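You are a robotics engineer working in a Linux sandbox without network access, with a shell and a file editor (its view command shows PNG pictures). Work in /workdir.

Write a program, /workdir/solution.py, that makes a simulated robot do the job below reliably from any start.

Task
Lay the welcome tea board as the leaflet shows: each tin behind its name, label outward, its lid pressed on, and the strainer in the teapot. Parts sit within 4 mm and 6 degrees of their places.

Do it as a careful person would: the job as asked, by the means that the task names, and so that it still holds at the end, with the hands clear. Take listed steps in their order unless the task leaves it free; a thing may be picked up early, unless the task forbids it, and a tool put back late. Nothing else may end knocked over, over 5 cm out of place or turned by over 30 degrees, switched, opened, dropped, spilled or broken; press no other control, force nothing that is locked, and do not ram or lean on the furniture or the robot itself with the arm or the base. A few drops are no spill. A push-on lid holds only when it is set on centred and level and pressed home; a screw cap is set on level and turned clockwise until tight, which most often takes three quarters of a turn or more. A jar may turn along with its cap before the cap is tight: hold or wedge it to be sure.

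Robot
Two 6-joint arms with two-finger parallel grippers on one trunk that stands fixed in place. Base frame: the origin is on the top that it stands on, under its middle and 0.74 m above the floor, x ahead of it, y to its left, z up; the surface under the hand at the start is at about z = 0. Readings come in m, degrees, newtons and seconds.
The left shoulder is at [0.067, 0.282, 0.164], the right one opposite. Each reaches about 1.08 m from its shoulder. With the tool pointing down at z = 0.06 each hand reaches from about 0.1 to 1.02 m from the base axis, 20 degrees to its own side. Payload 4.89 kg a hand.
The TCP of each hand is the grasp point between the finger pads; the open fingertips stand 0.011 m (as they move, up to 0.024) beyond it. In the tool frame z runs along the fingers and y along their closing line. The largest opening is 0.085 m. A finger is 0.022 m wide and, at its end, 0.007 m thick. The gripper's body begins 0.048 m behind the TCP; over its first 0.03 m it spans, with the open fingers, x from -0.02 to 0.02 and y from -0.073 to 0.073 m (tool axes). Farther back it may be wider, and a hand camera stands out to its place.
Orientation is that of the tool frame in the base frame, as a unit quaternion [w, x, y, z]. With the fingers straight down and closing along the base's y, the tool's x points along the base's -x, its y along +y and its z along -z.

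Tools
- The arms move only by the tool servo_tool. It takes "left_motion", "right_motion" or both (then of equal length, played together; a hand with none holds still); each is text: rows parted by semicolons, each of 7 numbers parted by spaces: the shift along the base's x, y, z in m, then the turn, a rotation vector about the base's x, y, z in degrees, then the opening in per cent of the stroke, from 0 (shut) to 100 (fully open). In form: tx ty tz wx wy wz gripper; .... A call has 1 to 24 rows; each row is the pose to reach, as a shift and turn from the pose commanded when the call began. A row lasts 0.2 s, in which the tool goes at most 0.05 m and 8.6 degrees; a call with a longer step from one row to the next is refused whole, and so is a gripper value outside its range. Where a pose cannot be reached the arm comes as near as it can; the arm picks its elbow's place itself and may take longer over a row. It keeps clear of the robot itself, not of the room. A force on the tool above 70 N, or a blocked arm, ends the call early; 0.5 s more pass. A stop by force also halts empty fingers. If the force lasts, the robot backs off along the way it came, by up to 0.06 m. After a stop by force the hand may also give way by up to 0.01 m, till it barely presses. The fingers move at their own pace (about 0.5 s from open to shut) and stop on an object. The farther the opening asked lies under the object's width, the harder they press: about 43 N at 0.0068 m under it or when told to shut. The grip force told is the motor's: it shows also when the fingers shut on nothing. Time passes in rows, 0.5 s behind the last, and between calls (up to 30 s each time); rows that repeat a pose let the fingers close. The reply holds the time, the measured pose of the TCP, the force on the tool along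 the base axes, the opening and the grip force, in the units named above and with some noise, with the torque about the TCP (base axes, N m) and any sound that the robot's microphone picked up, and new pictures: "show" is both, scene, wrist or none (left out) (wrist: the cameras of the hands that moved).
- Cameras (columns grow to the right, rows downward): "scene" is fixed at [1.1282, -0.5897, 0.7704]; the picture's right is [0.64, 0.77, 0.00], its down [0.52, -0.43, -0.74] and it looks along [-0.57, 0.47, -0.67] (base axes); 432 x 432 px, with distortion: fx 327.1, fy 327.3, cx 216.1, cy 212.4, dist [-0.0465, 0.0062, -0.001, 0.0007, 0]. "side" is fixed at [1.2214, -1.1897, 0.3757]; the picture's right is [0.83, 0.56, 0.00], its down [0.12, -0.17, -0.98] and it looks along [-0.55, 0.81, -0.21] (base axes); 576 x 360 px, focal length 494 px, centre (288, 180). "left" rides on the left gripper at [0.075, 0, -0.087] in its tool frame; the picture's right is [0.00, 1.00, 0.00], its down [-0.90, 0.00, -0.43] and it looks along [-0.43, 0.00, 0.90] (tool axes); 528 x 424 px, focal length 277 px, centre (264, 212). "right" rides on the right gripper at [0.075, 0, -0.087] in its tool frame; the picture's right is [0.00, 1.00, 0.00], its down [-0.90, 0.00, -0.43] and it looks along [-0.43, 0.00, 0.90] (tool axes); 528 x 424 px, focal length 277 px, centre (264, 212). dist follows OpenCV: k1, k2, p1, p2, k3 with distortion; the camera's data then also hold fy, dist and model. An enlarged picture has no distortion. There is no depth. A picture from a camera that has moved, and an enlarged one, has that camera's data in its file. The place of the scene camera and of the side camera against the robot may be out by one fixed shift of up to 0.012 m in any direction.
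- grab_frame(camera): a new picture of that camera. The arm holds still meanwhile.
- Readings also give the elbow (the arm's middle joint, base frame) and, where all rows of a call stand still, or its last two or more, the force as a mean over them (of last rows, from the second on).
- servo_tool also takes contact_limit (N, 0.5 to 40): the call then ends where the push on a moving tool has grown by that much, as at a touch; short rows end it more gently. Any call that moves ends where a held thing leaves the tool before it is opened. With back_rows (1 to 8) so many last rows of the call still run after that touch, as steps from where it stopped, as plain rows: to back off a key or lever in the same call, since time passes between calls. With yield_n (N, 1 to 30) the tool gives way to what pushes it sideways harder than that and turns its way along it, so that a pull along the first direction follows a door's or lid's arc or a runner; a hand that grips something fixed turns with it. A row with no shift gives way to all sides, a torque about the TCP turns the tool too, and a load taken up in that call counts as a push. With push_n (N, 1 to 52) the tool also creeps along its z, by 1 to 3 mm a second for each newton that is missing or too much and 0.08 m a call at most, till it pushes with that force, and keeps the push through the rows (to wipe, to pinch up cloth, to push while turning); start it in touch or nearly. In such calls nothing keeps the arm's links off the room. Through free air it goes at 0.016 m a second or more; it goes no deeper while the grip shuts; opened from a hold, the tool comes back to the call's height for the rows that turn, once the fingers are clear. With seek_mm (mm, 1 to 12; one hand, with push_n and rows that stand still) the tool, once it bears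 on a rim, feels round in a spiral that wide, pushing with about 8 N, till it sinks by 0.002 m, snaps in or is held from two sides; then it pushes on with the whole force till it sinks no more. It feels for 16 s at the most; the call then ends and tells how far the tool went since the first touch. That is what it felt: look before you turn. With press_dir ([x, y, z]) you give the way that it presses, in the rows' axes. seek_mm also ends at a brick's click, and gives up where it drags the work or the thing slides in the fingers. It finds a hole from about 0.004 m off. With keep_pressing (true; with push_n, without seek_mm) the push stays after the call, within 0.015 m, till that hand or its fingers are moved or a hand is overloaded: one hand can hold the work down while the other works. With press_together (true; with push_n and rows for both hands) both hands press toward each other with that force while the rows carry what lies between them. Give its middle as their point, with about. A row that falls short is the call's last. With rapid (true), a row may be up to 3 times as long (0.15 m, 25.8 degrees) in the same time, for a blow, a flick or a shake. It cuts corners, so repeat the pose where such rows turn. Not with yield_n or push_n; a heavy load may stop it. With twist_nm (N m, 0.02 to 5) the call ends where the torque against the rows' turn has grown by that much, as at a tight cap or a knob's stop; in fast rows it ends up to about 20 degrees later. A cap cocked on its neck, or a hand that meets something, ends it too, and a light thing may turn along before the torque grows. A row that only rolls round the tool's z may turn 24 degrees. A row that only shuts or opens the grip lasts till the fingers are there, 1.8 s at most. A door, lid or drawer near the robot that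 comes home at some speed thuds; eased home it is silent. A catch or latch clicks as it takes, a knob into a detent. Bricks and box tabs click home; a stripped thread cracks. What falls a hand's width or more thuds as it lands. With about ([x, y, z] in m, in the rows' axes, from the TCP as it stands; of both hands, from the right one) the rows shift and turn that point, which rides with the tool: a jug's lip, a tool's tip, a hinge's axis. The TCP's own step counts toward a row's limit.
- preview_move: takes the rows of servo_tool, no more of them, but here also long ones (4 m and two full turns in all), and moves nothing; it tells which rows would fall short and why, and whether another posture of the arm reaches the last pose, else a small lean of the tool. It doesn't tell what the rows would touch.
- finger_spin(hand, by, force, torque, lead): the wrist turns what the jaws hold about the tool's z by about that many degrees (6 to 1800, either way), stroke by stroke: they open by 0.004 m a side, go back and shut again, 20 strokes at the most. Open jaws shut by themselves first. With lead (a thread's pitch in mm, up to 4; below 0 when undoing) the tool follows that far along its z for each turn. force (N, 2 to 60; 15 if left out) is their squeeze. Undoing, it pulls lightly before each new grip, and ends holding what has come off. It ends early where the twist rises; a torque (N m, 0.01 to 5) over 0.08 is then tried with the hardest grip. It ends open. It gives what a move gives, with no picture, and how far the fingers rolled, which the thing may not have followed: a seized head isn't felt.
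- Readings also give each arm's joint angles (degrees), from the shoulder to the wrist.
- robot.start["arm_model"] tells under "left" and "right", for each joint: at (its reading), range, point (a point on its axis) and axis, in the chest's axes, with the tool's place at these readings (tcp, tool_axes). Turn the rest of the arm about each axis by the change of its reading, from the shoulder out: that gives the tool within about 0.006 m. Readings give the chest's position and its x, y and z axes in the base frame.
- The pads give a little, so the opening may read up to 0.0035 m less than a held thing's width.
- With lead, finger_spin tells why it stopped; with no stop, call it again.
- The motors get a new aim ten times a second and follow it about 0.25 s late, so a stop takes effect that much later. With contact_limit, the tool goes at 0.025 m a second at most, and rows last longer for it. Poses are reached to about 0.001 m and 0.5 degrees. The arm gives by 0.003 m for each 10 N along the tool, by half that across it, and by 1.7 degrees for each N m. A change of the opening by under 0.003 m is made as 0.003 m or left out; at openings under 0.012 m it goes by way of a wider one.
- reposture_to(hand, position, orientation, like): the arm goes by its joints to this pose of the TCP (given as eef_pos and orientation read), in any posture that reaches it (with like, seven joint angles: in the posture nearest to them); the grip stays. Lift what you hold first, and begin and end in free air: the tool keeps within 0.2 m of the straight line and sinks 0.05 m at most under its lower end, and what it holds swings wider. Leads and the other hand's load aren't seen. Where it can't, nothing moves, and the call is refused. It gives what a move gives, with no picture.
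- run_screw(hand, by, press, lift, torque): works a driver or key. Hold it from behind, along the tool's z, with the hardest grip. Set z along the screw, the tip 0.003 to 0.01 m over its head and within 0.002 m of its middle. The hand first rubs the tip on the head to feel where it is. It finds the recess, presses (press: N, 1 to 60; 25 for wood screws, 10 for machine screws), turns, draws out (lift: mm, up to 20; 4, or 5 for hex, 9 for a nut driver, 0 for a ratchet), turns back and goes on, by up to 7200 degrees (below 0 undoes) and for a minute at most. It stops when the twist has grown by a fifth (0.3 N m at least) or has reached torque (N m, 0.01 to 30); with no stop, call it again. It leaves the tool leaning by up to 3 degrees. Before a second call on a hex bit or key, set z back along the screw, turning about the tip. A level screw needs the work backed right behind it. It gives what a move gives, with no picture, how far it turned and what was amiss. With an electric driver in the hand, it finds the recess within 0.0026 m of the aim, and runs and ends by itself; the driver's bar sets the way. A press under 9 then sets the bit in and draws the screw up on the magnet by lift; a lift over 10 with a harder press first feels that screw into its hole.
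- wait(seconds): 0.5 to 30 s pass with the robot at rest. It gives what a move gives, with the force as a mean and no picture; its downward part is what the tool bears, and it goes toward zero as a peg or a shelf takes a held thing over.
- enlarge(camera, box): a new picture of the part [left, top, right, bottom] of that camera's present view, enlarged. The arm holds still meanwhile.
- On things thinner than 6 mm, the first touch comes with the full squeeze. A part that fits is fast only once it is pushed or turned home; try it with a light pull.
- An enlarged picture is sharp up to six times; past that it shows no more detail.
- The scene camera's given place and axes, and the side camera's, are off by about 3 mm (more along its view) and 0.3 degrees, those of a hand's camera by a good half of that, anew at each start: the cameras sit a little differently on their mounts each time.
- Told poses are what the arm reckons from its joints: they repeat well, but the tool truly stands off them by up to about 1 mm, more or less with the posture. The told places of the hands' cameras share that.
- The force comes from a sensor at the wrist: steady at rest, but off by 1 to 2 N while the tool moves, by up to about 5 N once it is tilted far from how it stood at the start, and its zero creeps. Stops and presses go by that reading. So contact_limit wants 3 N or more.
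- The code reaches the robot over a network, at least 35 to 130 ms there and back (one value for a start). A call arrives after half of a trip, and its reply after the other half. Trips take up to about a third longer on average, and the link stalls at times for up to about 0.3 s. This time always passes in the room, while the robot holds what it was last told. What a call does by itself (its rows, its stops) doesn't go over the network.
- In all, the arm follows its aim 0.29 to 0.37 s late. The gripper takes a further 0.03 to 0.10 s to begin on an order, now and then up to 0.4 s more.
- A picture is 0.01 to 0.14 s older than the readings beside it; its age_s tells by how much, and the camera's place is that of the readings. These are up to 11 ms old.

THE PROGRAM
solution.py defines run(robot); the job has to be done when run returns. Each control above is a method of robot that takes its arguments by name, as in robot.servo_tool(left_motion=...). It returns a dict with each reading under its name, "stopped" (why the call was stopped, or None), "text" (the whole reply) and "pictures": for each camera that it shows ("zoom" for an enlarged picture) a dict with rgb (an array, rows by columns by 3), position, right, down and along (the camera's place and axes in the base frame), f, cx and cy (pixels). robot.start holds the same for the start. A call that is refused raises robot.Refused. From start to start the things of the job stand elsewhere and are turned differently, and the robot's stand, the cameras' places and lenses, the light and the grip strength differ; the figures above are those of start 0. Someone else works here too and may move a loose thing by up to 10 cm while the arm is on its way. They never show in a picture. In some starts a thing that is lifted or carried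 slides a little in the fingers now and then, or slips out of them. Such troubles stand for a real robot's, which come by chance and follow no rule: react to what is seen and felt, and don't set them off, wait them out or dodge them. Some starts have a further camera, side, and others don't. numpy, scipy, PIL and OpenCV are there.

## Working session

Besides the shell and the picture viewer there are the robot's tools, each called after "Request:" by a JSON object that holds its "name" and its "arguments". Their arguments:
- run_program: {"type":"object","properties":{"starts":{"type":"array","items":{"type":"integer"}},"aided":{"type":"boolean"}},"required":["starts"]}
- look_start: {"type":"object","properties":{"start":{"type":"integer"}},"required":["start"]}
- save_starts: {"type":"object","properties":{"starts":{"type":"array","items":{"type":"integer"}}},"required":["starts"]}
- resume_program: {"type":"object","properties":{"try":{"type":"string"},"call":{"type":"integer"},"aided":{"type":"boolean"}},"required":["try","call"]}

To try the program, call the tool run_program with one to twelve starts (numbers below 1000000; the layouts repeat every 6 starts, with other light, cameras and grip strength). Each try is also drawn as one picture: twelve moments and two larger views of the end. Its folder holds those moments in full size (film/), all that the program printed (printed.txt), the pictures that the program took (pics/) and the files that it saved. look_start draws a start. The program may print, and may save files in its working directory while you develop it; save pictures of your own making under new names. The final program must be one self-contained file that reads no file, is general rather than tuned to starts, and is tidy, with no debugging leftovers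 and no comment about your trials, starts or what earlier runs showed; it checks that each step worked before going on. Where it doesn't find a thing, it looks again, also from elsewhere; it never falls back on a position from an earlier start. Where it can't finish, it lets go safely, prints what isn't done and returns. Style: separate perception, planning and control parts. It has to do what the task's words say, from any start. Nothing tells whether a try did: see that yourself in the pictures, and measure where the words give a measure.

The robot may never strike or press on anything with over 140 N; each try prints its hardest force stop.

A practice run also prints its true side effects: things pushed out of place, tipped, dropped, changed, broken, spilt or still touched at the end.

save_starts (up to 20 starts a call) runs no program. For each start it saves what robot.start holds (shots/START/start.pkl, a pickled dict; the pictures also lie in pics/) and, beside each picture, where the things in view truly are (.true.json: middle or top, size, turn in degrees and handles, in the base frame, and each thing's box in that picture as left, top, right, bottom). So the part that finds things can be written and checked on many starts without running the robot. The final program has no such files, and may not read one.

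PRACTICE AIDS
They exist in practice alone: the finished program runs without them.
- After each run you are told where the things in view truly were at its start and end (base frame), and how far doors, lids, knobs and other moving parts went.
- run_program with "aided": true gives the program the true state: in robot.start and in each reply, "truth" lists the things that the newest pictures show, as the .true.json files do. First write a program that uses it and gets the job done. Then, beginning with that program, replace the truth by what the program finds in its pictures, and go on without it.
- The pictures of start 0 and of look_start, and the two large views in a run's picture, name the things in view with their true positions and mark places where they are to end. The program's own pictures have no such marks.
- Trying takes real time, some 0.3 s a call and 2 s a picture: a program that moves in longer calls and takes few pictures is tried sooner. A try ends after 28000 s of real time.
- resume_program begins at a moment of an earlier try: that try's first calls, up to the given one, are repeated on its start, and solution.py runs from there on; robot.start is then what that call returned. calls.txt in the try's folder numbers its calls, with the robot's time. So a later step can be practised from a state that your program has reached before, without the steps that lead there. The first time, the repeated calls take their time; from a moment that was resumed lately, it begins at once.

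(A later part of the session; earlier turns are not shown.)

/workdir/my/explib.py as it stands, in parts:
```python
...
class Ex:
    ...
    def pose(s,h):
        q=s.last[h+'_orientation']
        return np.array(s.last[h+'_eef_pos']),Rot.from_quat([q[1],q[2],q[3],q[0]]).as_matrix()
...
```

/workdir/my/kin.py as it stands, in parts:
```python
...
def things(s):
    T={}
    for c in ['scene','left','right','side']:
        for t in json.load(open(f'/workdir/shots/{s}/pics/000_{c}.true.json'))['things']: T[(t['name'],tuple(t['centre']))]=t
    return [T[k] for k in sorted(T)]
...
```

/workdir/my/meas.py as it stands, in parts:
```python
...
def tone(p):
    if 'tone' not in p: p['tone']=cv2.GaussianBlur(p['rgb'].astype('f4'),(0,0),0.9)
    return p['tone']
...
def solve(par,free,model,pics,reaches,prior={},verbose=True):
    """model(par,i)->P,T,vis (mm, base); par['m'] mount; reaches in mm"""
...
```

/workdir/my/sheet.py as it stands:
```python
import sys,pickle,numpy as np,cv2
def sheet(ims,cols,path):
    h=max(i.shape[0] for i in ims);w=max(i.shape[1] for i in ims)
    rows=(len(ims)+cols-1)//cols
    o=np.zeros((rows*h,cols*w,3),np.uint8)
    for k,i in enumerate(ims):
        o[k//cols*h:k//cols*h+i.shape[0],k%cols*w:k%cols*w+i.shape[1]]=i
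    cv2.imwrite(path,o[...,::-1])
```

```bash
mkdir -p /workdir/my/src && cd /workdir/my/src && cat > a_geometry.py <<'E'
"""Lay the welcome tea board with two arms, guided by the cameras on the hands.

Lengths are in millimetres and angles in degrees, in the robot's base frame unless said
otherwise. The file has these parts: geometry, catalogue, perception, planning, control, job.
"""
import itertools
import math
from dataclasses import dataclass, field

import cv2
import numpy as np
from scipy.ndimage import maximum_filter
from scipy.spatial.transform import Rotation


# ======================================================================================
# Geometry
# ======================================================================================

def turn(x=0.0, y=0.0, z=0.0):
    """The matrix of a rotation vector."""
    return Rotation.from_rotvec([x, y, z], degrees=True).as_matrix()


def turn_vector(matrix):
    return Rotation.from_matrix(matrix).as_rotvec(degrees=True)


def unit(vectors):
    return vectors / (np.linalg.norm(vectors, axis=-1, keepdims=True) + 1e-12)


def wrap(angle, period=360.0):
    return (angle + period / 2) % period - period / 2


class Pose:
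    """A position p and an orientation R. Calling it maps points out of its frame."""

    def __init__(self, p=(0, 0, 0), R=None):
        self.p = np.array(p, float)
        self.R = np.eye(3) if R is None else R

    @classmethod
    def upright(cls, x, y, z, yaw=0.0):
        return cls((x, y, z), turn(z=yaw))

    def __call__(self, points):
        return np.asarray(points, float) @ self.R.T + self.p

    def __matmul__(self, other):
        return Pose(self(other.p), self.R @ other.R)

    def inverse(self):
        return Pose(-self.p @ self.R, self.R.T)

    def local(self, points):
        return (np.asarray(points, float) - self.p) @ self.R

    def shifted(self, offset):
        return Pose(self.p + offset, self.R)

    def raised(self, height):
        return self.shifted((0, 0, height))

    def at_height(self, z):
        return self.raised(z - self.p[2])

    def nudged(self, frame, delta):
        """This pose after a shift (delta[:3]) and a turn (delta[3:]) given in another frame."""
        return frame @ Pose(delta[:3], turn(*delta[3:])) @ frame.inverse() @ self

    def offset_to(self, other):
        """The distance and the angle between two poses."""
        return np.linalg.norm(other.p - self.p), np.linalg.norm(turn_vector(other.R @ self.R.T))

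    @property
    def yaw(self):
        return math.degrees(math.atan2(-self.R[0, 1], self.R[1, 1]))

    @property
    def tilt(self):
        return math.degrees(math.acos(np.clip(self.R[2, 2], -1, 1)))


@dataclass
class Block:
    """A box whose edges along z are rounded; with full rounding it is a cylinder."""
    pose: Pose
    half: np.ndarray
    corner: float = 0.0

    def distance(self, points):
        q = np.abs(self.pose.local(points)) - self.half
        x, y, z = q[..., 0] + self.corner, q[..., 1] + self.corner, q[..., 2]
        side = np.hypot(np.maximum(x, 0), np.maximum(y, 0)) + np.minimum(np.maximum(x, y), 0)
        side -= self.corner
        return np.hypot(np.maximum(side, 0), np.maximum(z, 0)) + np.minimum(np.maximum(side, z), 0)

    def carried_by(self, pose):
        return Block(pose @ self.pose, self.half, self.corner)

    def skin(self, spacing):
        """Points spread over the surface."""
        ticks = [np.linspace(-h, h, math.ceil(2 * h / spacing) + 1) for h in self.half]
        points = np.stack(np.meshgrid(*ticks), -1).reshape(-1, 3)
        points = points[np.isclose(np.abs(points), self.half).any(1)]
        core = np.clip(points[:, :2], self.corner - self.half[:2], self.half[:2] - self.corner)
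        rim = points[:, :2] - core
        points[:, :2] = core + unit(rim) * np.abs(rim).max(1, keepdims=True)
        return self.pose(points)


def box(xs, ys, zs, corner=0.0):
    limits = np.array([xs, ys, zs], float)
    return Block(Pose(limits.mean(1)), np.ptp(limits, axis=1) / 2, corner)


def cylinder(radius, bottom, top):
    return box((-radius, radius), (-radius, radius), (bottom, top), radius)


def distance_to(blocks, points):
    """The distance from each point to the nearest block; negative inside one."""
    nearest = np.full(np.shape(points)[:-1], np.inf)
    for block in blocks:
        nearest = np.minimum(nearest, block.distance(points))
    return nearest


def circle(radius, z, count=40, x=0.0, y=0.0):
    """Points on a level circle, and the tangents there."""
    angles = (np.arange(count) + 0.5) * 2 * np.pi / count
    cos, sin = np.cos(angles), np.sin(angles)
    return np.c_[x + radius * cos, y + radius * sin, np.full(count, z)], np.c_[-sin, cos, 0 * cos]


def line(a, b, count):
    """Points on a straight line, and the tangents there."""
    a, b = np.array(a, float), np.array(b, float)
    along = (np.arange(count)[:, None] + 0.5) / count
    return a + (b - a) * along, np.tile(unit(b - a), (count, 1))


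def rectangle(x, y, z, half_x, half_y, spacing, corner=0.0):
    """Points on the straight sides of a level rectangle, and the tangents there."""
    dx, dy = half_x - corner, half_y - corner
    sides = []
    for s in (-1, 1):
        sides.append(line((x + s * half_x, y - dy, z), (x + s * half_x, y + dy, z),
                          math.ceil(2 * dy / spacing)))
        sides.append(line((x - dx, y + s * half_y, z), (x + dx, y + s * half_y, z),
                          math.ceil(2 * dx / spacing)))
    return joined(sides)


def joined(curves):
    return tuple(np.vstack([np.zeros((0, 3))] + [curve[i] for curve in curves]) for i in (0, 1))
E
cat > b_catalogue.py <<'E'


# ======================================================================================
# Catalogue: the robot's measures, the shapes of the things and the leaflet's steps
# ======================================================================================

SIDES = {'left': 1, 'right': -1}
FULL_GAP = 85.0
POINTING_DOWN = np.diag([-1.0, 1.0, -1.0])
CAMERA_IN_TOOL = Pose((75, 0, -87), turn(y=-25.55) @ turn(z=90))
CAMERA_FOCAL, CAMERA_SIZE = 277.1, np.array([528, 424])


def attitude(yaw, pitch=0.0):
    """Fingers down and closing level; pitch leans the hand away from its camera."""
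    return turn(z=yaw) @ turn(y=pitch) @ POINTING_DOWN


def fingertip(gap):
    """How far the fingertips stand beyond the TCP; the fingers swing on 57 mm links."""
    return 11 + 53 * (math.sqrt(1 - ((gap / 2 - 5.1) / 57) ** 2) - 0.755)


def finger_blocks(gap):
    """The pad, its backing and the linkage of each finger, in the tool frame."""
    tip, inner = fingertip(gap), gap / 2
    blocks = []
    for s in (-1, 1):
        blocks.append(box((-11, 11), (s * inner, s * (inner + 7)), (tip - 38, tip)))
        blocks.append(box((-8, 8), (s * inner, s * (inner + 14)), (tip - 46, tip - 6)))
        start, end = np.array([s * (inner + 12), tip - 46]), np.array([s * (46 + gap / 5), -62])
        dy, dz = end - start
        link = Pose((0, *(start + end) / 2), turn(x=math.degrees(math.atan2(-dy, dz))))
        blocks.append(Block(link, np.array([14, 10, math.hypot(dy, dz) / 2 + 4])))
        blocks.append(box((-20, 20), (s * 8, s * (inner + 10)), (-78, tip - 38)))
    return blocks


HAND_BODY = [box((-20, 20), (-73, 73), (-78, -48)), cylinder(44, -150, -78),
             box((40, 100), (-25, 25), (-120, -78))]


class Shape:
    """A rigid thing: a turned profile of (radius, height), straight edges, rounded rods.

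    sharp lists the profile's corners that show as rings from any side. bulk is the room that
    the thing takes up, and patch holds points on surfaces that have its paint.
    """

    def __init__(self, bulk, profile=(), sharp=(), edges=(), rods=(), solid=(), patch=None,
                 paint=None):
        self.bulk, self.patch, self.paint = bulk, patch, paint
        self.profile, self.sharp = np.array(profile, float).reshape(-1, 2), sharp
        self.edges, self.rods, self.solid = joined(edges), rods, solid
        self.height = max(block.pose.p[2] + block.half[2] for block in bulk)
        self.section = np.zeros((640, 240), np.uint8)
        if len(profile):
            closed = np.vstack([self.profile, (-1, profile[-1][1]), (-1, profile[0][1])])
            cv2.fillPoly(self.section, [np.round(closed * 4 + (0, 8)).astype(np.int32)], 1)
            self.section = cv2.erode(self.section, np.ones((3, 3)))

    def contains(self, points):
        rows = np.clip(points[..., 2] * 4 + 8.5, 0, 639).astype(int)
        columns = np.clip(np.hypot(points[..., 0], points[..., 1]) * 4 + 0.5, 0, 239).astype(int)
        return (self.section[rows, columns] > 0) | (distance_to(self.solid, points) < -0.2)

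    def in_sight(self, points, eye):
        depths = np.r_[0.8, 1.5, 2.5, 4:20:2, 20:130:6]
        rays = points[:, None] + unit(eye - points)[:, None] * depths[:, None]
        return ~self.contains(rays).any(1)

    def outline(self, eye):
        """The edge points that an eye sees, and their tangents, in the thing's own frame."""
        curves = [self.edges] + self._rings(eye) + self._flanks(eye)
        for a, b, radius in self.rods:
            points, tangents = line(a, b, math.ceil(math.dist(a, b) / 4))
            across = unit(np.cross(tangents, eye - points)) * radius
            curves += [(points + across, tangents), (points - across, tangents)]
        points, tangents = joined(curves)
        seen = self.in_sight(points, eye)
        return points[seen], tangents[seen]

    def _rings(self, eye):
        rings = []
        for i, (radius, z) in enumerate(self.profile):
            points, tangents = circle(radius, z, 16 + round(radius))
            if i in self.sharp:
                rings.append((points, tangents))
            elif 0 < i < len(self.profile) - 1:
                sight = eye - points
                outward = (sight[:, :2] * points[:, :2]).sum(1) / radius
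                below, above = (dz * outward - dr * sight[:, 2]
                                for dr, dz in np.diff(self.profile[i - 1:i + 2], axis=0))
                rings.append((points[below * above < 0], tangents[below * above < 0]))
        return rings

    def _flanks(self, eye):
        flanks = []
        for (r0, z0), (r1, z1) in zip(self.profile, self.profile[1:]):
            if z1 - z0 < 3:
                continue
            slope = (r1 - r0) / (z1 - z0)
            cos = (r0 + slope * (eye[2] - z0)) / (math.hypot(eye[0], eye[1]) + 1e-9)
            if abs(cos) >= 1:
                continue
            for s in (-1, 1):
                angle = math.atan2(eye[1], eye[0]) + s * math.acos(cos)
                x, y = math.cos(angle), math.sin(angle)
                flanks.append(line((r0 * x, r0 * y, z0), (r1 * x, r1 * y, z1),
                                   math.ceil((z1 - z0) / 4)))
        return flanks


def chain(points, radius):
    return [(a, b, radius) for a, b in zip(points, points[1:])]


def box_edges(half_x, half_y, bottom, top, spacing, x=0.0, y=0.0):
    uprights = [line((x + i * half_x, y + j * half_y, bottom), (x + i * half_x, y + j * half_y, top),
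                     math.ceil((top - bottom) / spacing)) for i in (-1, 1) for j in (-1, 1)]
    return uprights + [rectangle(x, y, z, half_x, half_y, spacing) for z in (bottom, top)]


def tin_shape(paint):
    half, shoulder, rounding = 24.0, 59.0, 3.5
    core = half - rounding
    corners = [(core, core), (core, -core), (-core, -core), (-core, core), (core, core)]
    rods = chain([(x, y, shoulder - rounding) for x, y in corners], rounding)
    rods += [((x, y, 2), (x, y, shoulder - rounding), rounding) for x, y in corners[:4]]
    inset = 0.4 * rounding
    return Shape(
        bulk=[box((-half, half), (-half, half), (0, shoulder), rounding), cylinder(17, shoulder, 69)],
        profile=[(16.5, shoulder), (16.5, 67.5), (15, 69)], sharp=(1, 2), rods=rods,
        edges=[rectangle(0, 0, 0, half, half, 5, rounding)],
        solid=[box((-half, half), (-half, half), (0, shoulder - rounding), rounding),
               box((inset - half, half - inset), (inset - half, half - inset), (0, shoulder), rounding)],
        patch=rectangle(0, 0, shoulder, 20, 20, 8)[0], paint=paint)


def knob_lid_shape(radius, plug, paint):
    return Shape(
        bulk=[cylinder(radius, 0, 10), cylinder(9, 10, 31)],
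        profile=[(plug - 2, 0), (plug, 2), (plug, 7), (radius, 7), (radius, 9), (4.8, 13.3),
                 (4.8, 17.5), (8.8, 18.5), (8.8, 28.3), (6, 31)], sharp=(4, 8, 9),
        patch=circle(radius - 6, 10, 20)[0], paint=paint)


BOTTLE = Shape(
    bulk=[cylinder(25, 0, 105), cylinder(17, 105, 140)],
    profile=[(22, 0), (25, 3), (25.2, 29), (25.2, 33), (25.2, 66), (25.2, 70), (24.8, 88),
             (21, 100), (10, 120), (13.7, 122), (13.7, 139), (13.2, 140)], sharp=(2, 3, 4, 5, 11),
    patch=circle(8, 140, 12)[0], paint='blue')
TINS = {paint: tin_shape(paint) for paint in ('green', 'red', 'blue')}
TIN_LID = Shape(
    bulk=[cylinder(20, 0, 14)], profile=[(20, 0), (20, 12.4), (18.5, 14)], sharp=(0, 1, 2),
    patch=circle(11, 14, 16)[0], paint='gold')
TEAPOT = Shape(
    bulk=[cylinder(46.5, 0, 62), cylinder(38, 62, 70), cylinder(28, 70, 82),
          box((-5, 5), (-81, -40), (24, 66)), box((-6, 6), (40, 77), (32, 75))],
    profile=[(32, 0), (33.7, 2), (33.7, 14), (43, 26), (46.3, 36), (46.3, 48), (41, 60), (27, 74),
             (27, 82), (25.4, 82), (23.7, 80.3), (23.7, 74), (42, 48), (30, 4)], sharp=(7, 8, 9, 10),
    rods=chain([(0, -44, 58), (0, -65, 61), (0, -73, 57), (0, -76, 48), (0, -76, 38), (0, -72, 31),
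                (0, -64, 29.5), (0, -46, 29.5)], 4.6)
    + chain([(0, 47, 39), (0, 62, 48), (0, 70.5, 72.5)], 5.4),
    patch=circle(36, 65, 24)[0], paint='teal')
STRAINER = Shape(
    bulk=[cylinder(23, 0, 41), cylinder(29, 41, 51)],
    profile=[(18.5, 0), (22.8, 4.5), (22.8, 41), (29, 41), (29, 51), (21, 51), (20, 50), (20, 4)],
    sharp=(3, 4, 5, 6), patch=circle(25, 51, 20)[0], paint='pale')
JAR = Shape(
    bulk=[cylinder(25, 0, 46)],
    profile=[(23.5, 0), (25, 1.5), (25, 46), (22, 45.6), (22, 4)], sharp=(2, 3),
    patch=circle(23.5, 46, 20)[0], paint='gold')
CUP = Shape(
    bulk=[cylinder(27.5, 0, 52)],
    profile=[(19.5, 0), (21, 1.5), (21, 12.5), (27.5, 25), (27.5, 51.7), (24.6, 51.7), (24.6, 26),
             (18, 14), (18, 4)], sharp=(4, 5), patch=circle(26, 52, 20)[0], paint='pale')
JAR_LID = knob_lid_shape(25, 21, 'gold')
TEAPOT_LID = knob_lid_shape(28, 19, 'teal')
SPOON = Shape(
    bulk=[box((-2, 2), (-5, 5), (0, 74)), box((-4, 4), (-12, 12), (74, 112))],
    edges=[line((i * 1.2, j * 4.4, 3), (i * 1.2, j * 4.4, 60), 16) for i in (-1, 1) for j in (-1, 1)]
    + [line((-1, j * 2.8, 0), (1, j * 2.8, 0), 8) for j in (-1, 1)],
    solid=[box((-1.2, 1.2), (-4.4, 4.4), (3, 74)), box((-1.2, 1.2), (-2.8, 2.8), (0, 3))])
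SPOON_HOLDER = Shape(
    bulk=[box((-12, 12), (-47, 47), (0, 32))], solid=[box((-12, 12), (-47, 47), (0, 32))],
    edges=box_edges(12, 47, 0, 32, 5) + [rectangle(0, y, 32, 3.6, 6.7, 3) for y in (-32, 32)],
    patch=rectangle(0, 0, 32, 8, 20, 6)[0], paint='wood')
HOLDER_SLOTS = [Pose((0, y, 2)) for y in (-32, 32)]

# The board's frame: x toward the guest, y along the board, the origin under its middle.
BOARD_TOP, RECESS_FLOOR, CHAMFER = 22.0, 10.0, 1.5
BOTTLE_PLACES = [(-80, -75), (-80, -155)]
TIN_PLACES = [(-80, 20), (-80, 90), (-80, 160)]
TEAPOT_PLACE, JAR_PLACE = (60, -110), (78, 160)
CUP_PLACES = [(78, 25), (78, 92)]
SPOON_PLACES = [(12, 55), (12, 125)]
NAME_PLATE_X, REST_TOP, SLOT_FLOOR = -42, 54.0, 24.0


class BoardShape(Shape):
    """The board with its recesses, name plates and spoon rest."""

    def __init__(self):
        rounds = [(*place, 25.8) for place in BOTTLE_PLACES + [JAR_PLACE]]
        rounds += [(*place, 21.9) for place in CUP_PLACES] + [(*TEAPOT_PLACE, 34.6)]
        levels = [(BOARD_TOP, CHAMFER), (BOARD_TOP - CHAMFER, 0), (RECESS_FLOOR, 0)]
        edges = [rectangle(0, 0, BOARD_TOP, 125, 200, 10, 5)]
        self.hollows = []
        for z, wider in levels:
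            edges += [circle(r + wider, z, 24, x, y) for x, y, r in rounds]
            edges += [rectangle(x, y, z, 24.7 + wider, 24.7 + wider, 9, 4) for x, y in TIN_PLACES]
        for x, y, r, corner in ([(x, y, r, r) for x, y, r in rounds]
                                + [(x, y, 24.7, 0) for x, y in TIN_PLACES]):
            self.hollows.append(box((x - r, x + r), (y - r, y + r), (0, 50), corner))
        edges += [rectangle(NAME_PLATE_X, y, BOARD_TOP + 0.2, 6.9, 25.9, 7, 1) for _, y in TIN_PLACES]
        edges += [rectangle(12, 90, REST_TOP, 12, 50, 6, 1)]
        edges += [rectangle(x, y, REST_TOP, 3.6, 6.7, 4, 1) for x, y in SPOON_PLACES]
        rest = box((0, 24), (40, 140), (BOARD_TOP, REST_TOP))
        super().__init__(bulk=[box((-125, 125), (-200, 200), (0, BOARD_TOP)), rest], edges=edges,
                         solid=[rest], patch=rectangle(0, 0, BOARD_TOP, 117, 192, 30)[0], paint='wood')

    def contains(self, points):
        inside = super().contains(points)
        low = points[..., 2] < BOARD_TOP - 0.2
        flare = np.clip(points[low][:, 2] - BOARD_TOP + CHAMFER, 0, None)
        inside[low] = distance_to(self.hollows, points[low]) > flare + 0.1
        return inside


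BOARD = BoardShape()

# The leaflet stands loose behind the board and leans back; its origin is mid-way along its foot.
CARD = Pose((0, 0, 2), turn(y=-30))
CARD_HALF_WIDTH, CARD_HEIGHT = 212.5, 302.0
CARD_CORNERS = CARD([(0, -CARD_HALF_WIDTH, 0), (0, CARD_HALF_WIDTH, 0),
                     (0, CARD_HALF_WIDTH, CARD_HEIGHT), (0, -CARD_HALF_WIDTH, CARD_HEIGHT)])
LEAFLET = Shape(
    bulk=[box((-3, 0), (-CARD_HALF_WIDTH, CARD_HALF_WIDTH), (0, CARD_HEIGHT)).carried_by(CARD),
          box((-155, 0), (-CARD_HALF_WIDTH, CARD_HALF_WIDTH), (0, 6))],
    edges=[line(CARD_CORNERS[i - 1], CARD_CORNERS[i], 30) for i in range(4)])

TABLE_TOP, TRAY_FLOOR, TRAY_RIM = 0.0, 6.0, 20.0
WALLS = [box((-500, 1500), (544, 900), (-100, 1500)), box((-500, 1500), (-1000, -675), (-100, 1500))]
E
cat > /workdir/my/t_plan.py <<'E'
import sys;sys.path.insert(0,'/workdir/my')
exec(open('/workdir/my/src/a_geometry.py').read()+open('/workdir/my/src/b_catalogue.py').read())
from kin import things
def arm_spheres(side,tool):
    mirror=np.array([1,-SIDES[side],1.]);along=tool.R[:,2]*mirror;wrist=tool.p*mirror-242*along
    base=np.array([60,-420,164.]);reach=wrist-base
    swing=math.atan2(reach[1],reach[0])-math.asin(134/math.hypot(*reach[:2]))
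    ahead=np.array([math.cos(swing),math.sin(swing),0]);inward=np.array([-ahead[1],ahead[0],0]);up=np.array([0,0,1.])
    knee=wrist-100*unit(np.cross(along,inward));r,h=(knee-base)@ahead,(knee-base)[2];D=math.hypot(r,h)
    lean=math.atan2(r,h)-math.acos((425**2+D*D-392**2)/(2*425*D))
    elbow=base+425*(ahead*math.sin(lean)+up*math.cos(lean))
    links=[(base+38*inward,base+158*inward,60),(base+138*inward,elbow+138*inward,52),(elbow+27*inward,elbow+147*inward,55),(elbow+7*inward,knee-127*inward,40),(knee-147*inward,knee,40),(knee,wrist,42),(wrist-20*along,wrist+100*along,42)]
    S=[np.c_[np.linspace(a,b,math.ceil(np.linalg.norm(b-a)/20)+1)*mirror,np.full(math.ceil(np.linalg.norm(b-a)/20)+1,r)] for a,b,r in links]
    return np.vstack(S)
LEAF=[(294,-79,4.4),(271,-125,.3),(295,-112,3.7),(285,31,8.4),(278,31,-2.2),(294,-92,4.5)]
def clr(side,tool,B):
    s=arm_spheres(side,tool);return (distance_to(B,s[:,:3])-s[:,3]).min()
if __name__=='__main__':
  for k in range(6):
    lf=Pose.upright(LEAF[k][0],LEAF[k][1],0,LEAF[k][2]);T=[t for t in things(k) if 'board' not in t['name']]
    out=[]
    for sh in np.arange(-60,161,20):
        B=[b.carried_by(lf@Pose((0,sh,0))) for b in LEAFLET.bulk];m={'left':99,'right':99}
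        for t in T:
            side='left' if t['centre'][1]>0 else 'right';p=np.array(t['centre'])*1e3
            best=-99
            for pitch in (0,6,12):
                tool=Pose((p[0],p[1],t['foot_top_z'][1]*1e3),attitude(-90*SIDES[side],pitch))
                best=max(best,min(clr(side,tool,B),clr(side,tool,WALLS)+0))
            m[side]=min(m[side],best)
        out.append(f"{(lf@Pose((0,sh,0))).p[1]:.0f}:{m['left']:.0f}/{m['right']:.0f}")
    print(k,' '.join(out))
    print('   wall',[(t['name'][:9],round(clr('left' if t['centre'][1]>0 else 'right',Pose((t['centre'][0]*1e3,t['centre'][1]*1e3,60),attitude(0)),WALLS))) for t in T if clr('left' if t['centre'][1]>0 else 'right',Pose((t['centre'][0]*1e3,t['centre'][1]*1e3,60),attitude(0)),WALLS)<30])
E
cd /workdir && python3 my/t_plan.py
```

```text
0 -139:30/-39 -119:30/-39 -99:30/-39 -79:30/-39 -59:30/-23 -39:30/-4 -19:30/10 1:28/26 21:8/41 41:-10/58 61:-24/58 81:-31/58
   wall [('sencha te', 8), ('sugar jar', -3), ('sugar jar', 23), ('teapot li', 21)]
1 -185:36/-47 -165:36/-47 -145:36/-47 -125:36/-47 -105:36/-47 -85:36/-47 -65:36/-35 -45:36/-22 -25:36/-2 -5:21/13 15:2/29 35:-14/46
   wall [('sencha te', 7), ('sugar jar', 2), ('teapot li', 9)]
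2 -172:42/-45 -152:42/-45 -132:42/-45 -112:42/-45 -92:42/-45 -72:42/-36 -52:42/-17 -32:42/-2 -12:36/14 8:17/32 28:-2/49 48:-19/62
   wall [('sencha te', 11), ('sugar jar', 6), ('teapot li', 24)]
3 -28:55/2 -9:44/19 11:24/35 31:4/49 51:-16/62 71:-35/62 90:-48/62 110:-48/62 130:-48/62 150:-48/62 169:-48/62 189:-48/62
   wall [('sencha te', 26), ('sugar jar', 18), ('teapot li', 24)]
4 -29:39/-4 -9:22/15 11:4/33 31:-11/49 51:-19/67 71:-19/76 91:-19/76 111:-19/76 131:-19/76 151:-19/76 171:-19/76 191:-19/76
   wall [('sencha te', 23), ('sugar jar', 5), ('sugar jar', 20)]
5 -152:46/-44 -132:46/-44 -112:46/-44 -92:46/-44 -72:46/-36 -52:46/-18 -32:46/-3 -12:37/13 8:18/29 28:-1/47 48:-21/60 68:-33/60
   wall [('sencha te', 18), ('sugar jar', 10), ('teapot li', 21)]
```

```bash
cd /workdir && wc -l my/src/*
cat > my/src/c_perception.py <<'E'


# ======================================================================================
# Perception: shapes are matched to the edges in the hand cameras' pictures
# ======================================================================================

# Hue range, saturation range.
PAINTS = {'red': ((-25, 18), (0.45, 1)), 'gold': ((22, 60), (0.5, 1)), 'wood': ((15, 55), (0.35, 1)),
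          'green': ((80, 160), (0.3, 1)), 'teal': ((125, 200), (0.2, 1)),
          'blue': ((180, 245), (0.3, 1)), 'pale': ((-180, 180), (0, 0.42))}


class View:
    """One picture of a hand's camera, with the camera's place and the edges in it."""

    def __init__(self, picture, tool, gap, mount):
        axes = np.array([picture['right'], picture['down'], picture['along']], float).T
        told = Pose(np.array(picture['position']) * 1000, Rotation.from_matrix(axes).as_matrix())
        self.camera, self.tool = told @ mount, tool
        self.focal = picture['f']
        self.centre = np.array([picture['cx'], picture['cy']]) - 0.5
        self.tone = cv2.GaussianBlur(picture['rgb'].astype(np.float32), (0, 0), 0.9)
        self.size = np.array(self.tone.shape[1::-1])
        self.unmasked = self._outside_hand(gap)
        self.hsv = cv2.cvtColor(self.tone / 255, cv2.COLOR_RGB2HSV)
        self._thin_edges()
        self.blurred = {}

    def _outside_hand(self, gap):
        mask = np.zeros(self.tone.shape[:2], np.uint8)
        mask[3:-3, 3:-3] = 1
        for block in finger_blocks(gap) + HAND_BODY[:1]:
            corners = self.project(self.tool(block.skin(1000)))
            cv2.fillConvexPoly(mask, cv2.convexHull(np.round(corners).astype(np.int32)), 0)
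        return cv2.erode(mask, np.ones((3, 3)))

    def _thin_edges(self):
        """Edges one pixel wide, as vectors of their strength along twice their direction."""
        gx, gy = (cv2.Sobel(self.tone, -1, i, 1 - i, scale=1 / 8) for i in (1, 0))
        xx, yy, xy = (gx * gx).mean(2), (gy * gy).mean(2), (gx * gy).mean(2)
        doubled = np.arctan2(2 * xy, xx - yy)
        slope = np.sqrt(np.hypot(xx - yy, 2 * xy))
        self.brightness = cv2.blur(self.tone.mean(2), (7, 7)) + 12
        self.grain = 2.5 * float(np.percentile(slope, 30)) + 0.1
        v, u = np.indices(slope.shape, np.float32)
        du, dv = np.cos(doubled / 2), np.sin(doubled / 2)
        crest = np.all([slope >= cv2.remap(slope, u + s * du, v + s * dv, cv2.INTER_LINEAR)
                        for s in (-1, 1)], 0)
        strength = self.strength(slope, self.brightness) * crest * self.unmasked
        self.edges = np.dstack([strength * np.cos(doubled), strength * np.sin(doubled)])

    def strength(self, slope, brightness):
        contrast = np.maximum(slope - self.grain, 0) / brightness
        return contrast / (contrast + 0.025)

    def edge_field(self, blur):
        if blur not in self.blurred:
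            self.blurred[blur] = cv2.GaussianBlur(self.edges, (0, 0), blur) * (2.5 * blur)
        return self.blurred[blur]

    def project(self, points):
        q = self.camera.local(points)
        return self.centre + self.focal * q[..., :2] / np.maximum(q[..., 2:], 5)

    def sample(self, image, pixels):
        u, v = (np.clip(pixels[..., i] + 0.5, 0, self.size[i] - 1).astype(int) for i in (0, 1))
        return image[v, u]

    def shows(self, points, blocks=()):
        """Which points lie in the picture and are hidden neither by the hand nor by a block."""
        seen = self.sample(self.unmasked, self.project(points)) > 0
        if len(blocks) and seen.any():
            depths = np.r_[1:30:4, 30:200:10][:, None]
            rays = points[seen, None] + unit(self.camera.p - points[seen])[:, None] * depths
            seen[seen] = distance_to(blocks, rays).min(1) > 0.5
        return seen

    def normals(self, points, tangents):
        along = unit(self.project(points + 0.1 * tangents) - self.project(points))
        return np.c_[-along[:, 1], along[:, 0]]

    def leverage(self, points, normals):
        """How far an edge moves across itself, in pixels, for each mm along the camera's axes."""
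        q = self.camera.local(points)
        return np.c_[normals, -(normals * q[:, :2]).sum(1) / q[:, 2]] * self.focal / q[:, 2:]

    def nearest_edges(self, pixels, normals, reach):
        """The offset along each normal to the most telling edge there, and its strength."""
        steps = np.arange(-math.ceil(reach) - 2, math.ceil(reach) + 2.1, 0.5)
        across = np.c_[-normals[:, 1], normals[:, 0]]
        profile = 0
        for aside in (-1.5, 0, 1.5):
            spots = (pixels + aside * across)[:, None] + steps[:, None] * normals[:, None]
            profile += cv2.remap(self.tone, spots.astype(np.float32), None, cv2.INTER_CUBIC) / 3
        slope = np.linalg.norm(profile[:, 2:] - profile[:, :-2], axis=2) / math.sqrt(3)
        before, middle, after, steps = slope[:, :-2], slope[:, 1:-1], slope[:, 2:], steps[2:-2]
        strength = self.strength(middle, self.sample(self.brightness, pixels)[:, None])
        strength *= (middle > before) & (middle >= after) & (np.abs(steps) <= reach)
        best = np.arange(len(pixels)), (strength * np.exp(-(steps / reach) ** 2)).argmax(1)
        bend = np.minimum(before[best] - 2 * middle[best] + after[best], -1e-6)
        fine = np.clip(0.25 * (before[best] - after[best]) / bend, -0.5, 0.5)
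        return steps[best[1]] + fine, strength[best]

    def has_paint(self, points, paint):
        (low, high), (palest, richest) = PAINTS[paint]
        hue, saturation, _ = np.moveaxis(self.sample(self.hsv, self.project(points)), -1, 0)
        return (((hue - low) % 360 <= (high - low) - 1e-3)
                & (saturation >= palest) & (saturation <= richest))


@dataclass
class Match:
    pose: Pose
    support: float = 0.0
    paint: float = 0.0

    def convinces(self, support=0.3):
        return self.support >= support and self.paint >= 0.35


class Matcher:
    """Finds the pose of one shape in some views, allowing for the blocks that may hide it.

    Spans and spreads are six numbers, for the shifts and turns along the axes of a frame.
    """
    PIXEL_STEPS = (1.5, 2.2, 3.3, 5.0, 7.5, 11.0, 16.0, 24.0)

    def __init__(self, shape, views, blocks=()):
        self.shape, self.views, self.blocks = shape, views, blocks

    def outlines(self, pose):
        """For each view, the edge points to be expected in it, in the shape's own frame."""
        found = []
        for view in self.views:
            points, tangents = self.shape.outline(pose.local(view.camera.p))
            seen = view.shows(pose(points), self.blocks)
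            found.append((points[seen], tangents[seen]))
        return found

    def locate(self, guess, spans, frame=None):
        """The best match within the spans around a guess."""
        frame = frame or Pose(guess.p)
        spans = np.array(spans, float)
        outlines = self.outlines(guess)
        if sum(len(points) for points, _ in outlines) < 15:
            return Match(guess)
        matches = [self.refine(guess, frame, delta, spans / 2, outlines)
                   for delta in self.sweep(guess, frame, spans, outlines, keep=3)]
        best = max(matches, key=lambda match: match.support)
        delta = np.r_[frame.local(best.pose(guess.local(frame.p))),
                      turn_vector(frame.R.T @ best.pose.R @ guess.R.T @ frame.R)]
        return self.refine(guess, frame, delta, spans / 2, self.outlines(best.pose))

    def scan(self, centre, spans, keep, seen_from_above=True):
        """Likely poses within wide spans, judged by the edges that show from straight above."""
        outline = self.shape.outline(np.array([0, 0, 1e4]))
        if len(self.shape.profile) and seen_from_above:
            outline = tuple(part[self._on_top_rings(*outline)] for part in outline)
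        frame = Pose(centre.p)
        deltas = self.sweep(centre, frame, np.array(spans, float), [outline] * len(self.views),
                            keep, by_paint=self.shape.paint is not None)
        return [centre.nudged(frame, delta) for delta in deltas]

    def _on_top_rings(self, points, tangents):
        return (np.abs((points * tangents).sum(1)) < 1e-3) & (points[:, 2] > 7) & (tangents[:, 2] == 0)

    def sweep(self, guess, frame, spans, outlines, keep, by_paint=False):
        """Try a grid of poses, then finer grids around the best; gives their offsets."""
        outlines = [tuple(part[::len(part) // 160 + 1] for part in outline) for outline in outlines]
        rates = np.max([np.sqrt((self._jacobian(view, guess, frame, *outline)[0] ** 2).mean(0))
                        for view, outline in zip(self.views, outlines) if len(outline[0])], 0)
        count = sum(len(points) for points, _ in outlines)

        def best_on_grid(centre, spans, keep, budget):
            for pixels in self.PIXEL_STEPS:
                halves = np.round(spans * rates / pixels).astype(int)
                if np.prod(2.0 * halves + 1) * count <= budget:
                    break
            ticks = [c + np.linspace(-s, s, 2 * n + 1) * (n > 0) for c, s, n in zip(centre, spans, halves)]
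            scores = self._score_grid(guess, frame, ticks, outlines, 0.55 * pixels, by_paint)
            peaks = np.argwhere(scores == maximum_filter(scores, 3))
            peaks = peaks[np.argsort(-scores[tuple(peaks.T)])[:keep]]
            deltas = [np.array([tick[i] for tick, i in zip(ticks, peak)]) for peak in peaks]
            if pixels <= self.PIXEL_STEPS[1]:
                return deltas
            finer = np.minimum(spans, pixels / (rates + 1e-9))
            return [best_on_grid(delta, finer, 1, budget)[0] for delta in deltas]

        return best_on_grid(np.zeros(6), spans, keep, 1.2e7 if spans[:2].max() > 60 else 2e6)

    def _score_grid(self, guess, frame, ticks, outlines, blur, by_paint):
        shifts = np.stack(np.meshgrid(*ticks[:3], indexing='ij'), -1).reshape(-1, 3) @ frame.R.T
        scores = []
        for angles in itertools.product(*ticks[3:]):
            pose = guess.nudged(frame, (0, 0, 0, *angles))
            weight = np.ones(len(shifts))
            if by_paint:
                weight = np.minimum(self._paint_share(pose(self.shape.patch) + shifts[:, None]), 0.6)
            alive = weight > 0.2
            total, seen = np.zeros(len(shifts)), np.full(len(shifts), 0.0)
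            for view, (points, tangents) in zip(self.views, outlines):
                normal = view.normals(pose(points), tangents @ pose.R.T)
                pixels = view.project(pose(points) + shifts[alive, None])
                edges = view.sample(view.edge_field(blur), pixels)
                agreement = (edges[..., 0] * (normal[:, 0] ** 2 - normal[:, 1] ** 2)
                             + edges[..., 1] * 2 * normal[:, 0] * normal[:, 1])
                total[alive] += np.clip(agreement, -0.5, 1).sum(1)
                seen[alive] += 0.2 * len(points) + 0.8 * view.sample(view.unmasked, pixels).sum(1)
            scores.append(weight * total / (seen + 1))
        return np.array(scores).T.reshape([len(tick) for tick in ticks])

    def _paint_share(self, points, blocks=()):
        painted = seen = 0
        for view in self.views:
            shown = view.shows(points, blocks)
            painted = painted + (shown & view.has_paint(points, self.shape.paint)).sum(-1)
            seen = seen + shown.sum(-1)
        return painted / np.maximum(seen, 3)

    def _jacobian(self, view, pose, frame, points, tangents):
        """Edge movement for each unit of the pose's offsets, and of the camera's own."""
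        points = pose(points)
        normals = view.normals(points, tangents @ pose.R.T)
        in_camera = view.leverage(points, normals)
        in_frame = in_camera @ view.camera.R.T @ frame.R
        return (np.c_[in_frame, np.radians(np.cross(frame.local(points), in_frame))],
                -np.c_[in_camera, np.radians(np.cross(view.camera.local(points), in_camera))], normals)

    def _edge_misfits(self, pose, frame, outlines, reach):
        rows = []
        for view, (points, tangents) in zip(self.views, outlines):
            if len(points):
                by_pose, by_camera, normals = self._jacobian(view, pose, frame, points, tangents)
                misfit, strength = view.nearest_edges(view.project(pose(points)), normals, reach)
                rows.append(np.c_[by_pose, by_camera, misfit, strength])
        rows = np.vstack(rows or [np.zeros((1, 14))])
        return rows[:, :12], rows[:, 12], rows[:, 13]

    @staticmethod
    def _robust_step(jacobian, misfit, strength, reach, so_far, spreads):
        prior = 1 / (np.asarray(spreads) + 1e-4) ** 2
        step = np.zeros(len(so_far))
        for _ in range(5):
            weight = 2 * strength / (1 + ((misfit - jacobian @ step) / (0.4 * reach)) ** 2) ** 2
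            step = np.linalg.solve(jacobian.T @ (jacobian * weight[:, None]) + np.diag(prior),
                                   jacobian.T @ (weight * misfit) - prior * so_far)
        return step

    def refine(self, guess, frame, delta, spreads, outlines):
        """Least squares on the nearest edges, starting from an offset to the guess."""
        for reach in (3.5, 2.5, 2.0, 1.5):
            jacobian, misfit, strength = self._edge_misfits(guess.nudged(frame, delta), frame,
                                                            outlines, reach)
            delta = delta + self._robust_step(jacobian[:, :6], misfit, strength, reach, delta, spreads)
        pose = guess.nudged(frame, delta)
        return Match(pose, self.support(pose, outlines), self.paint(pose))

    def support(self, pose, outlines):
        """The share of the expected edges that the views show, weighted by their strength."""
        agreements = [np.zeros(5)]
        for view, (points, tangents) in zip(self.views, outlines):
            normal = view.normals(pose(points), tangents @ pose.R.T)
            edges = view.sample(view.edge_field(1.2), view.project(pose(points)))
            agreements.append(edges[:, 0] * (normal[:, 0] ** 2 - normal[:, 1] ** 2)
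                              + edges[:, 1] * 2 * normal[:, 0] * normal[:, 1])
        return float(np.clip(np.concatenate(agreements), -0.5, 1).mean())

    def paint(self, pose):
        if self.shape.paint is None:
            return 1.0
        return float(self._paint_share(pose(self.shape.patch), self.blocks))

    def calibrate(self, pose):
        """Fit the pose of a thing that lies level together with the error of the camera's mount."""
        frame, delta = Pose(pose.p), np.zeros(12)
        told = [view.camera for view in self.views]
        spreads = (5, 5, 0, 0, 0, 2) + (2, 2, 2, 0.2, 0.2, 0.2)
        for reach in (9, 7, 5, 4, 3, 2.5, 2, 1.5, 1.5):
            now = pose.nudged(frame, delta[:6])
            delta += self._robust_step(*self._edge_misfits(now, frame, self.outlines(now), reach),
                                       reach, delta, spreads)
            correction = Pose(delta[6:9], turn(*delta[9:]))
            for view, camera in zip(self.views, told):
                view.camera = camera @ correction
        pose = pose.nudged(frame, delta[:6])
        return Match(pose, self.support(pose, self.outlines(pose)), self.paint(pose)), correction
E
cat > my/lib.py <<'E'
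import glob,json,pickle,sys,time
sys.path.insert(0,'/workdir/my')
from sheet import sheet
for f in sorted(glob.glob('/workdir/my/src/[a-f]_*.py')): exec(compile(open(f).read(),f,'exec'))
np.set_printoptions(precision=2,suppress=True,linewidth=170)
def old_view(e,mount=None):
    return View(e['pic'],Pose(e['pose'][0]*1e3,e['pose'][1]),e['gap']*1e3,mount or Pose())
def paint_view(v,items=(),k=1,gamma=.6):
    im=(255*(np.clip(v.tone,0,255)/255)**gamma).astype('u1');im[(v.unmasked==0)&(cv2.dilate(v.unmasked,np.ones((3,3)))>0)]=(255,0,255)
    im=cv2.resize(im,None,fx=k,fy=k,interpolation=cv2.INTER_CUBIC)
    for it in items:
        sh,pose=it[:2];P,_=Matcher(sh,[v],it[2] if len(it)>2 else ()).outlines(pose)[0]
        for u,w in v.project(pose(P)): cv2.circle(im,(int(((u+.5)*k-.5)*16),int(((w+.5)*k-.5)*16)),12,(0,255,255),-1,cv2.LINE_AA,4)
    return im
def fmt(p): return f"({p.p[0]:.1f},{p.p[1]:.1f},{p.p[2]:.1f}|{p.yaw:.1f},t{p.tilt:.1f})"
E
cat > my/t1.py <<'E'
from lib import *
L=pickle.load(open('/workdir/runs/009_start3/e7.pkl','rb'))
M={'right':Pose((-.08,2.67,.59)),'left':Pose((1.6,1.2,-.4))}
J=[(0,BOTTLE,376,-374,116,27),(3,TEAPOT,516,-447,74.5,54),(7,STRAINER,411,-451,36,58),(10,TEAPOT_LID,608,-517,14,18),(13,SPOON,600,-409,62,4.5),(17,TINS['red'],416,197,28,48),(20,CUP,498,198,27,55),(23,JAR,493,358,20,50),(26,JAR_LID,573,318,14,18),(29,TIN_LID,647,208,2.5,40)]
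A=[];B=[]
for i,sh,x,y,zt,w in J:
    v=old_view(L[i],M[L[i]['hand']]);t=time.time();s=SPOON_HOLDER if sh is SPOON else sh
    m=Matcher(s,[v]).locate(Pose.upright(x+4,y-3,6,2),(12,12,3,0,0,8 if sh in(TEAPOT,SPOON,TINS['red']) else 0));t=time.time()-t
    print(L[i]['tag'],fmt(m.pose),round(m.support,2),round(m.paint,2),round(t,2),'grain',round(v.grain,2));A.append(paint_view(v,[(s,m.pose)]))
    h=old_view(L[i+1],M[L[i]['hand']]);g=Pose.upright(x,y,6,2);tool=v.tool.raised(-50)
    if sh is SPOON: g=Pose.upright(599,-377,8,2)
    g=h.tool@tool.inverse()@g;fr=h.tool@Pose((0,0,5));t=time.time()
    m=Matcher(sh,[h]).locate(g,(5,1.5,8,2,6,4 if sh is TEAPOT else 0),fr);t=time.time()-t
    d=np.r_[fr.local(m.pose(g.local(fr.p))),turn_vector(fr.R.T@m.pose.R@g.R.T@fr.R)]
    print('    held',d,round(m.support,2),round(m.paint,2),round(t,2));B.append(paint_view(h,[(sh,m.pose)]))
sheet(A,4,'/workdir/my/za.png');sheet(B,4,'/workdir/my/zb.png')
E
cd my && python3 t1.py
```

```text
  158 my/src/a_geometry.py
  244 my/src/b_catalogue.py
  402 total
small water bottle pre (374.7,-374.0,6.6|2.0,t0.0) 0.55 1.0 0.05 grain 1.85
    held [ 0.67  1.03  0.02 -0.09 -0.28 -0.  ] 0.57 0.42 0.12
teapot pre (514.6,-446.2,8.8|2.0,t0.0) 0.46 0.5 0.08 grain 1.71
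    held [-0.4   0.69 -0.76  0.38 -0.26  0.38] 0.43 0.46 0.14
tea strainer pre (409.9,-450.8,5.9|2.0,t0.0) 0.64 1.0 0.15 grain 1.65
    held [-1.15  0.57 -0.63  0.24 -0.08 -0.  ] 0.65 1.0 0.06
teapot lid pre (607.5,-517.2,6.1|2.0,t0.0) 0.53 0.75 0.07 grain 1.6
    held [-1.67 -0.14  1.23 -0.25 -0.49  0.  ] 0.56 0.75 0.05
sugar spoon pre (603.4,-406.2,5.8|2.0,t0.0) 0.51 0.75 0.09 grain 1.64
    held [ 0.15 -1.23 -0.52  0.82  0.13  0.  ] 0.41 1.0 0.05
breakfast tea tin pre (415.6,197.4,6.3|2.3,t0.0) 0.6 0.85 0.07 grain 0.96
    held [-0.95  1.18  0.4   0.33 -0.6  -0.  ] 0.61 0.71 0.07
tea cup pre (497.5,199.0,6.3|2.0,t0.0) 0.63 1.0 0.09 grain 0.94
    held [-2.62  0.76  2.36 -0.07  1.14 -0.  ] 0.52 1.0 0.05
sugar jar pre (492.2,358.6,6.3|2.0,t0.0) 0.73 0.95 0.09 grain 0.81
    held [-0.5   1.34  0.36  0.06  0.53 -0.  ] 0.58 1.0 0.05
sugar jar lid pre (572.8,317.8,7.0|2.0,t0.0) 0.62 0.85 0.07 grain 0.85
    held [ 0.38  1.27 -0.62 -0.1   0.73  0.  ] 0.56 0.82 0.02
tin lid pre (646.5,208.0,6.3|2.0,t0.0) 0.65 1.0 0.06 grain 0.77
    held [0.63 0.57 1.29 0.24 0.1  0.  ] 0.65 1.0 0.08
```

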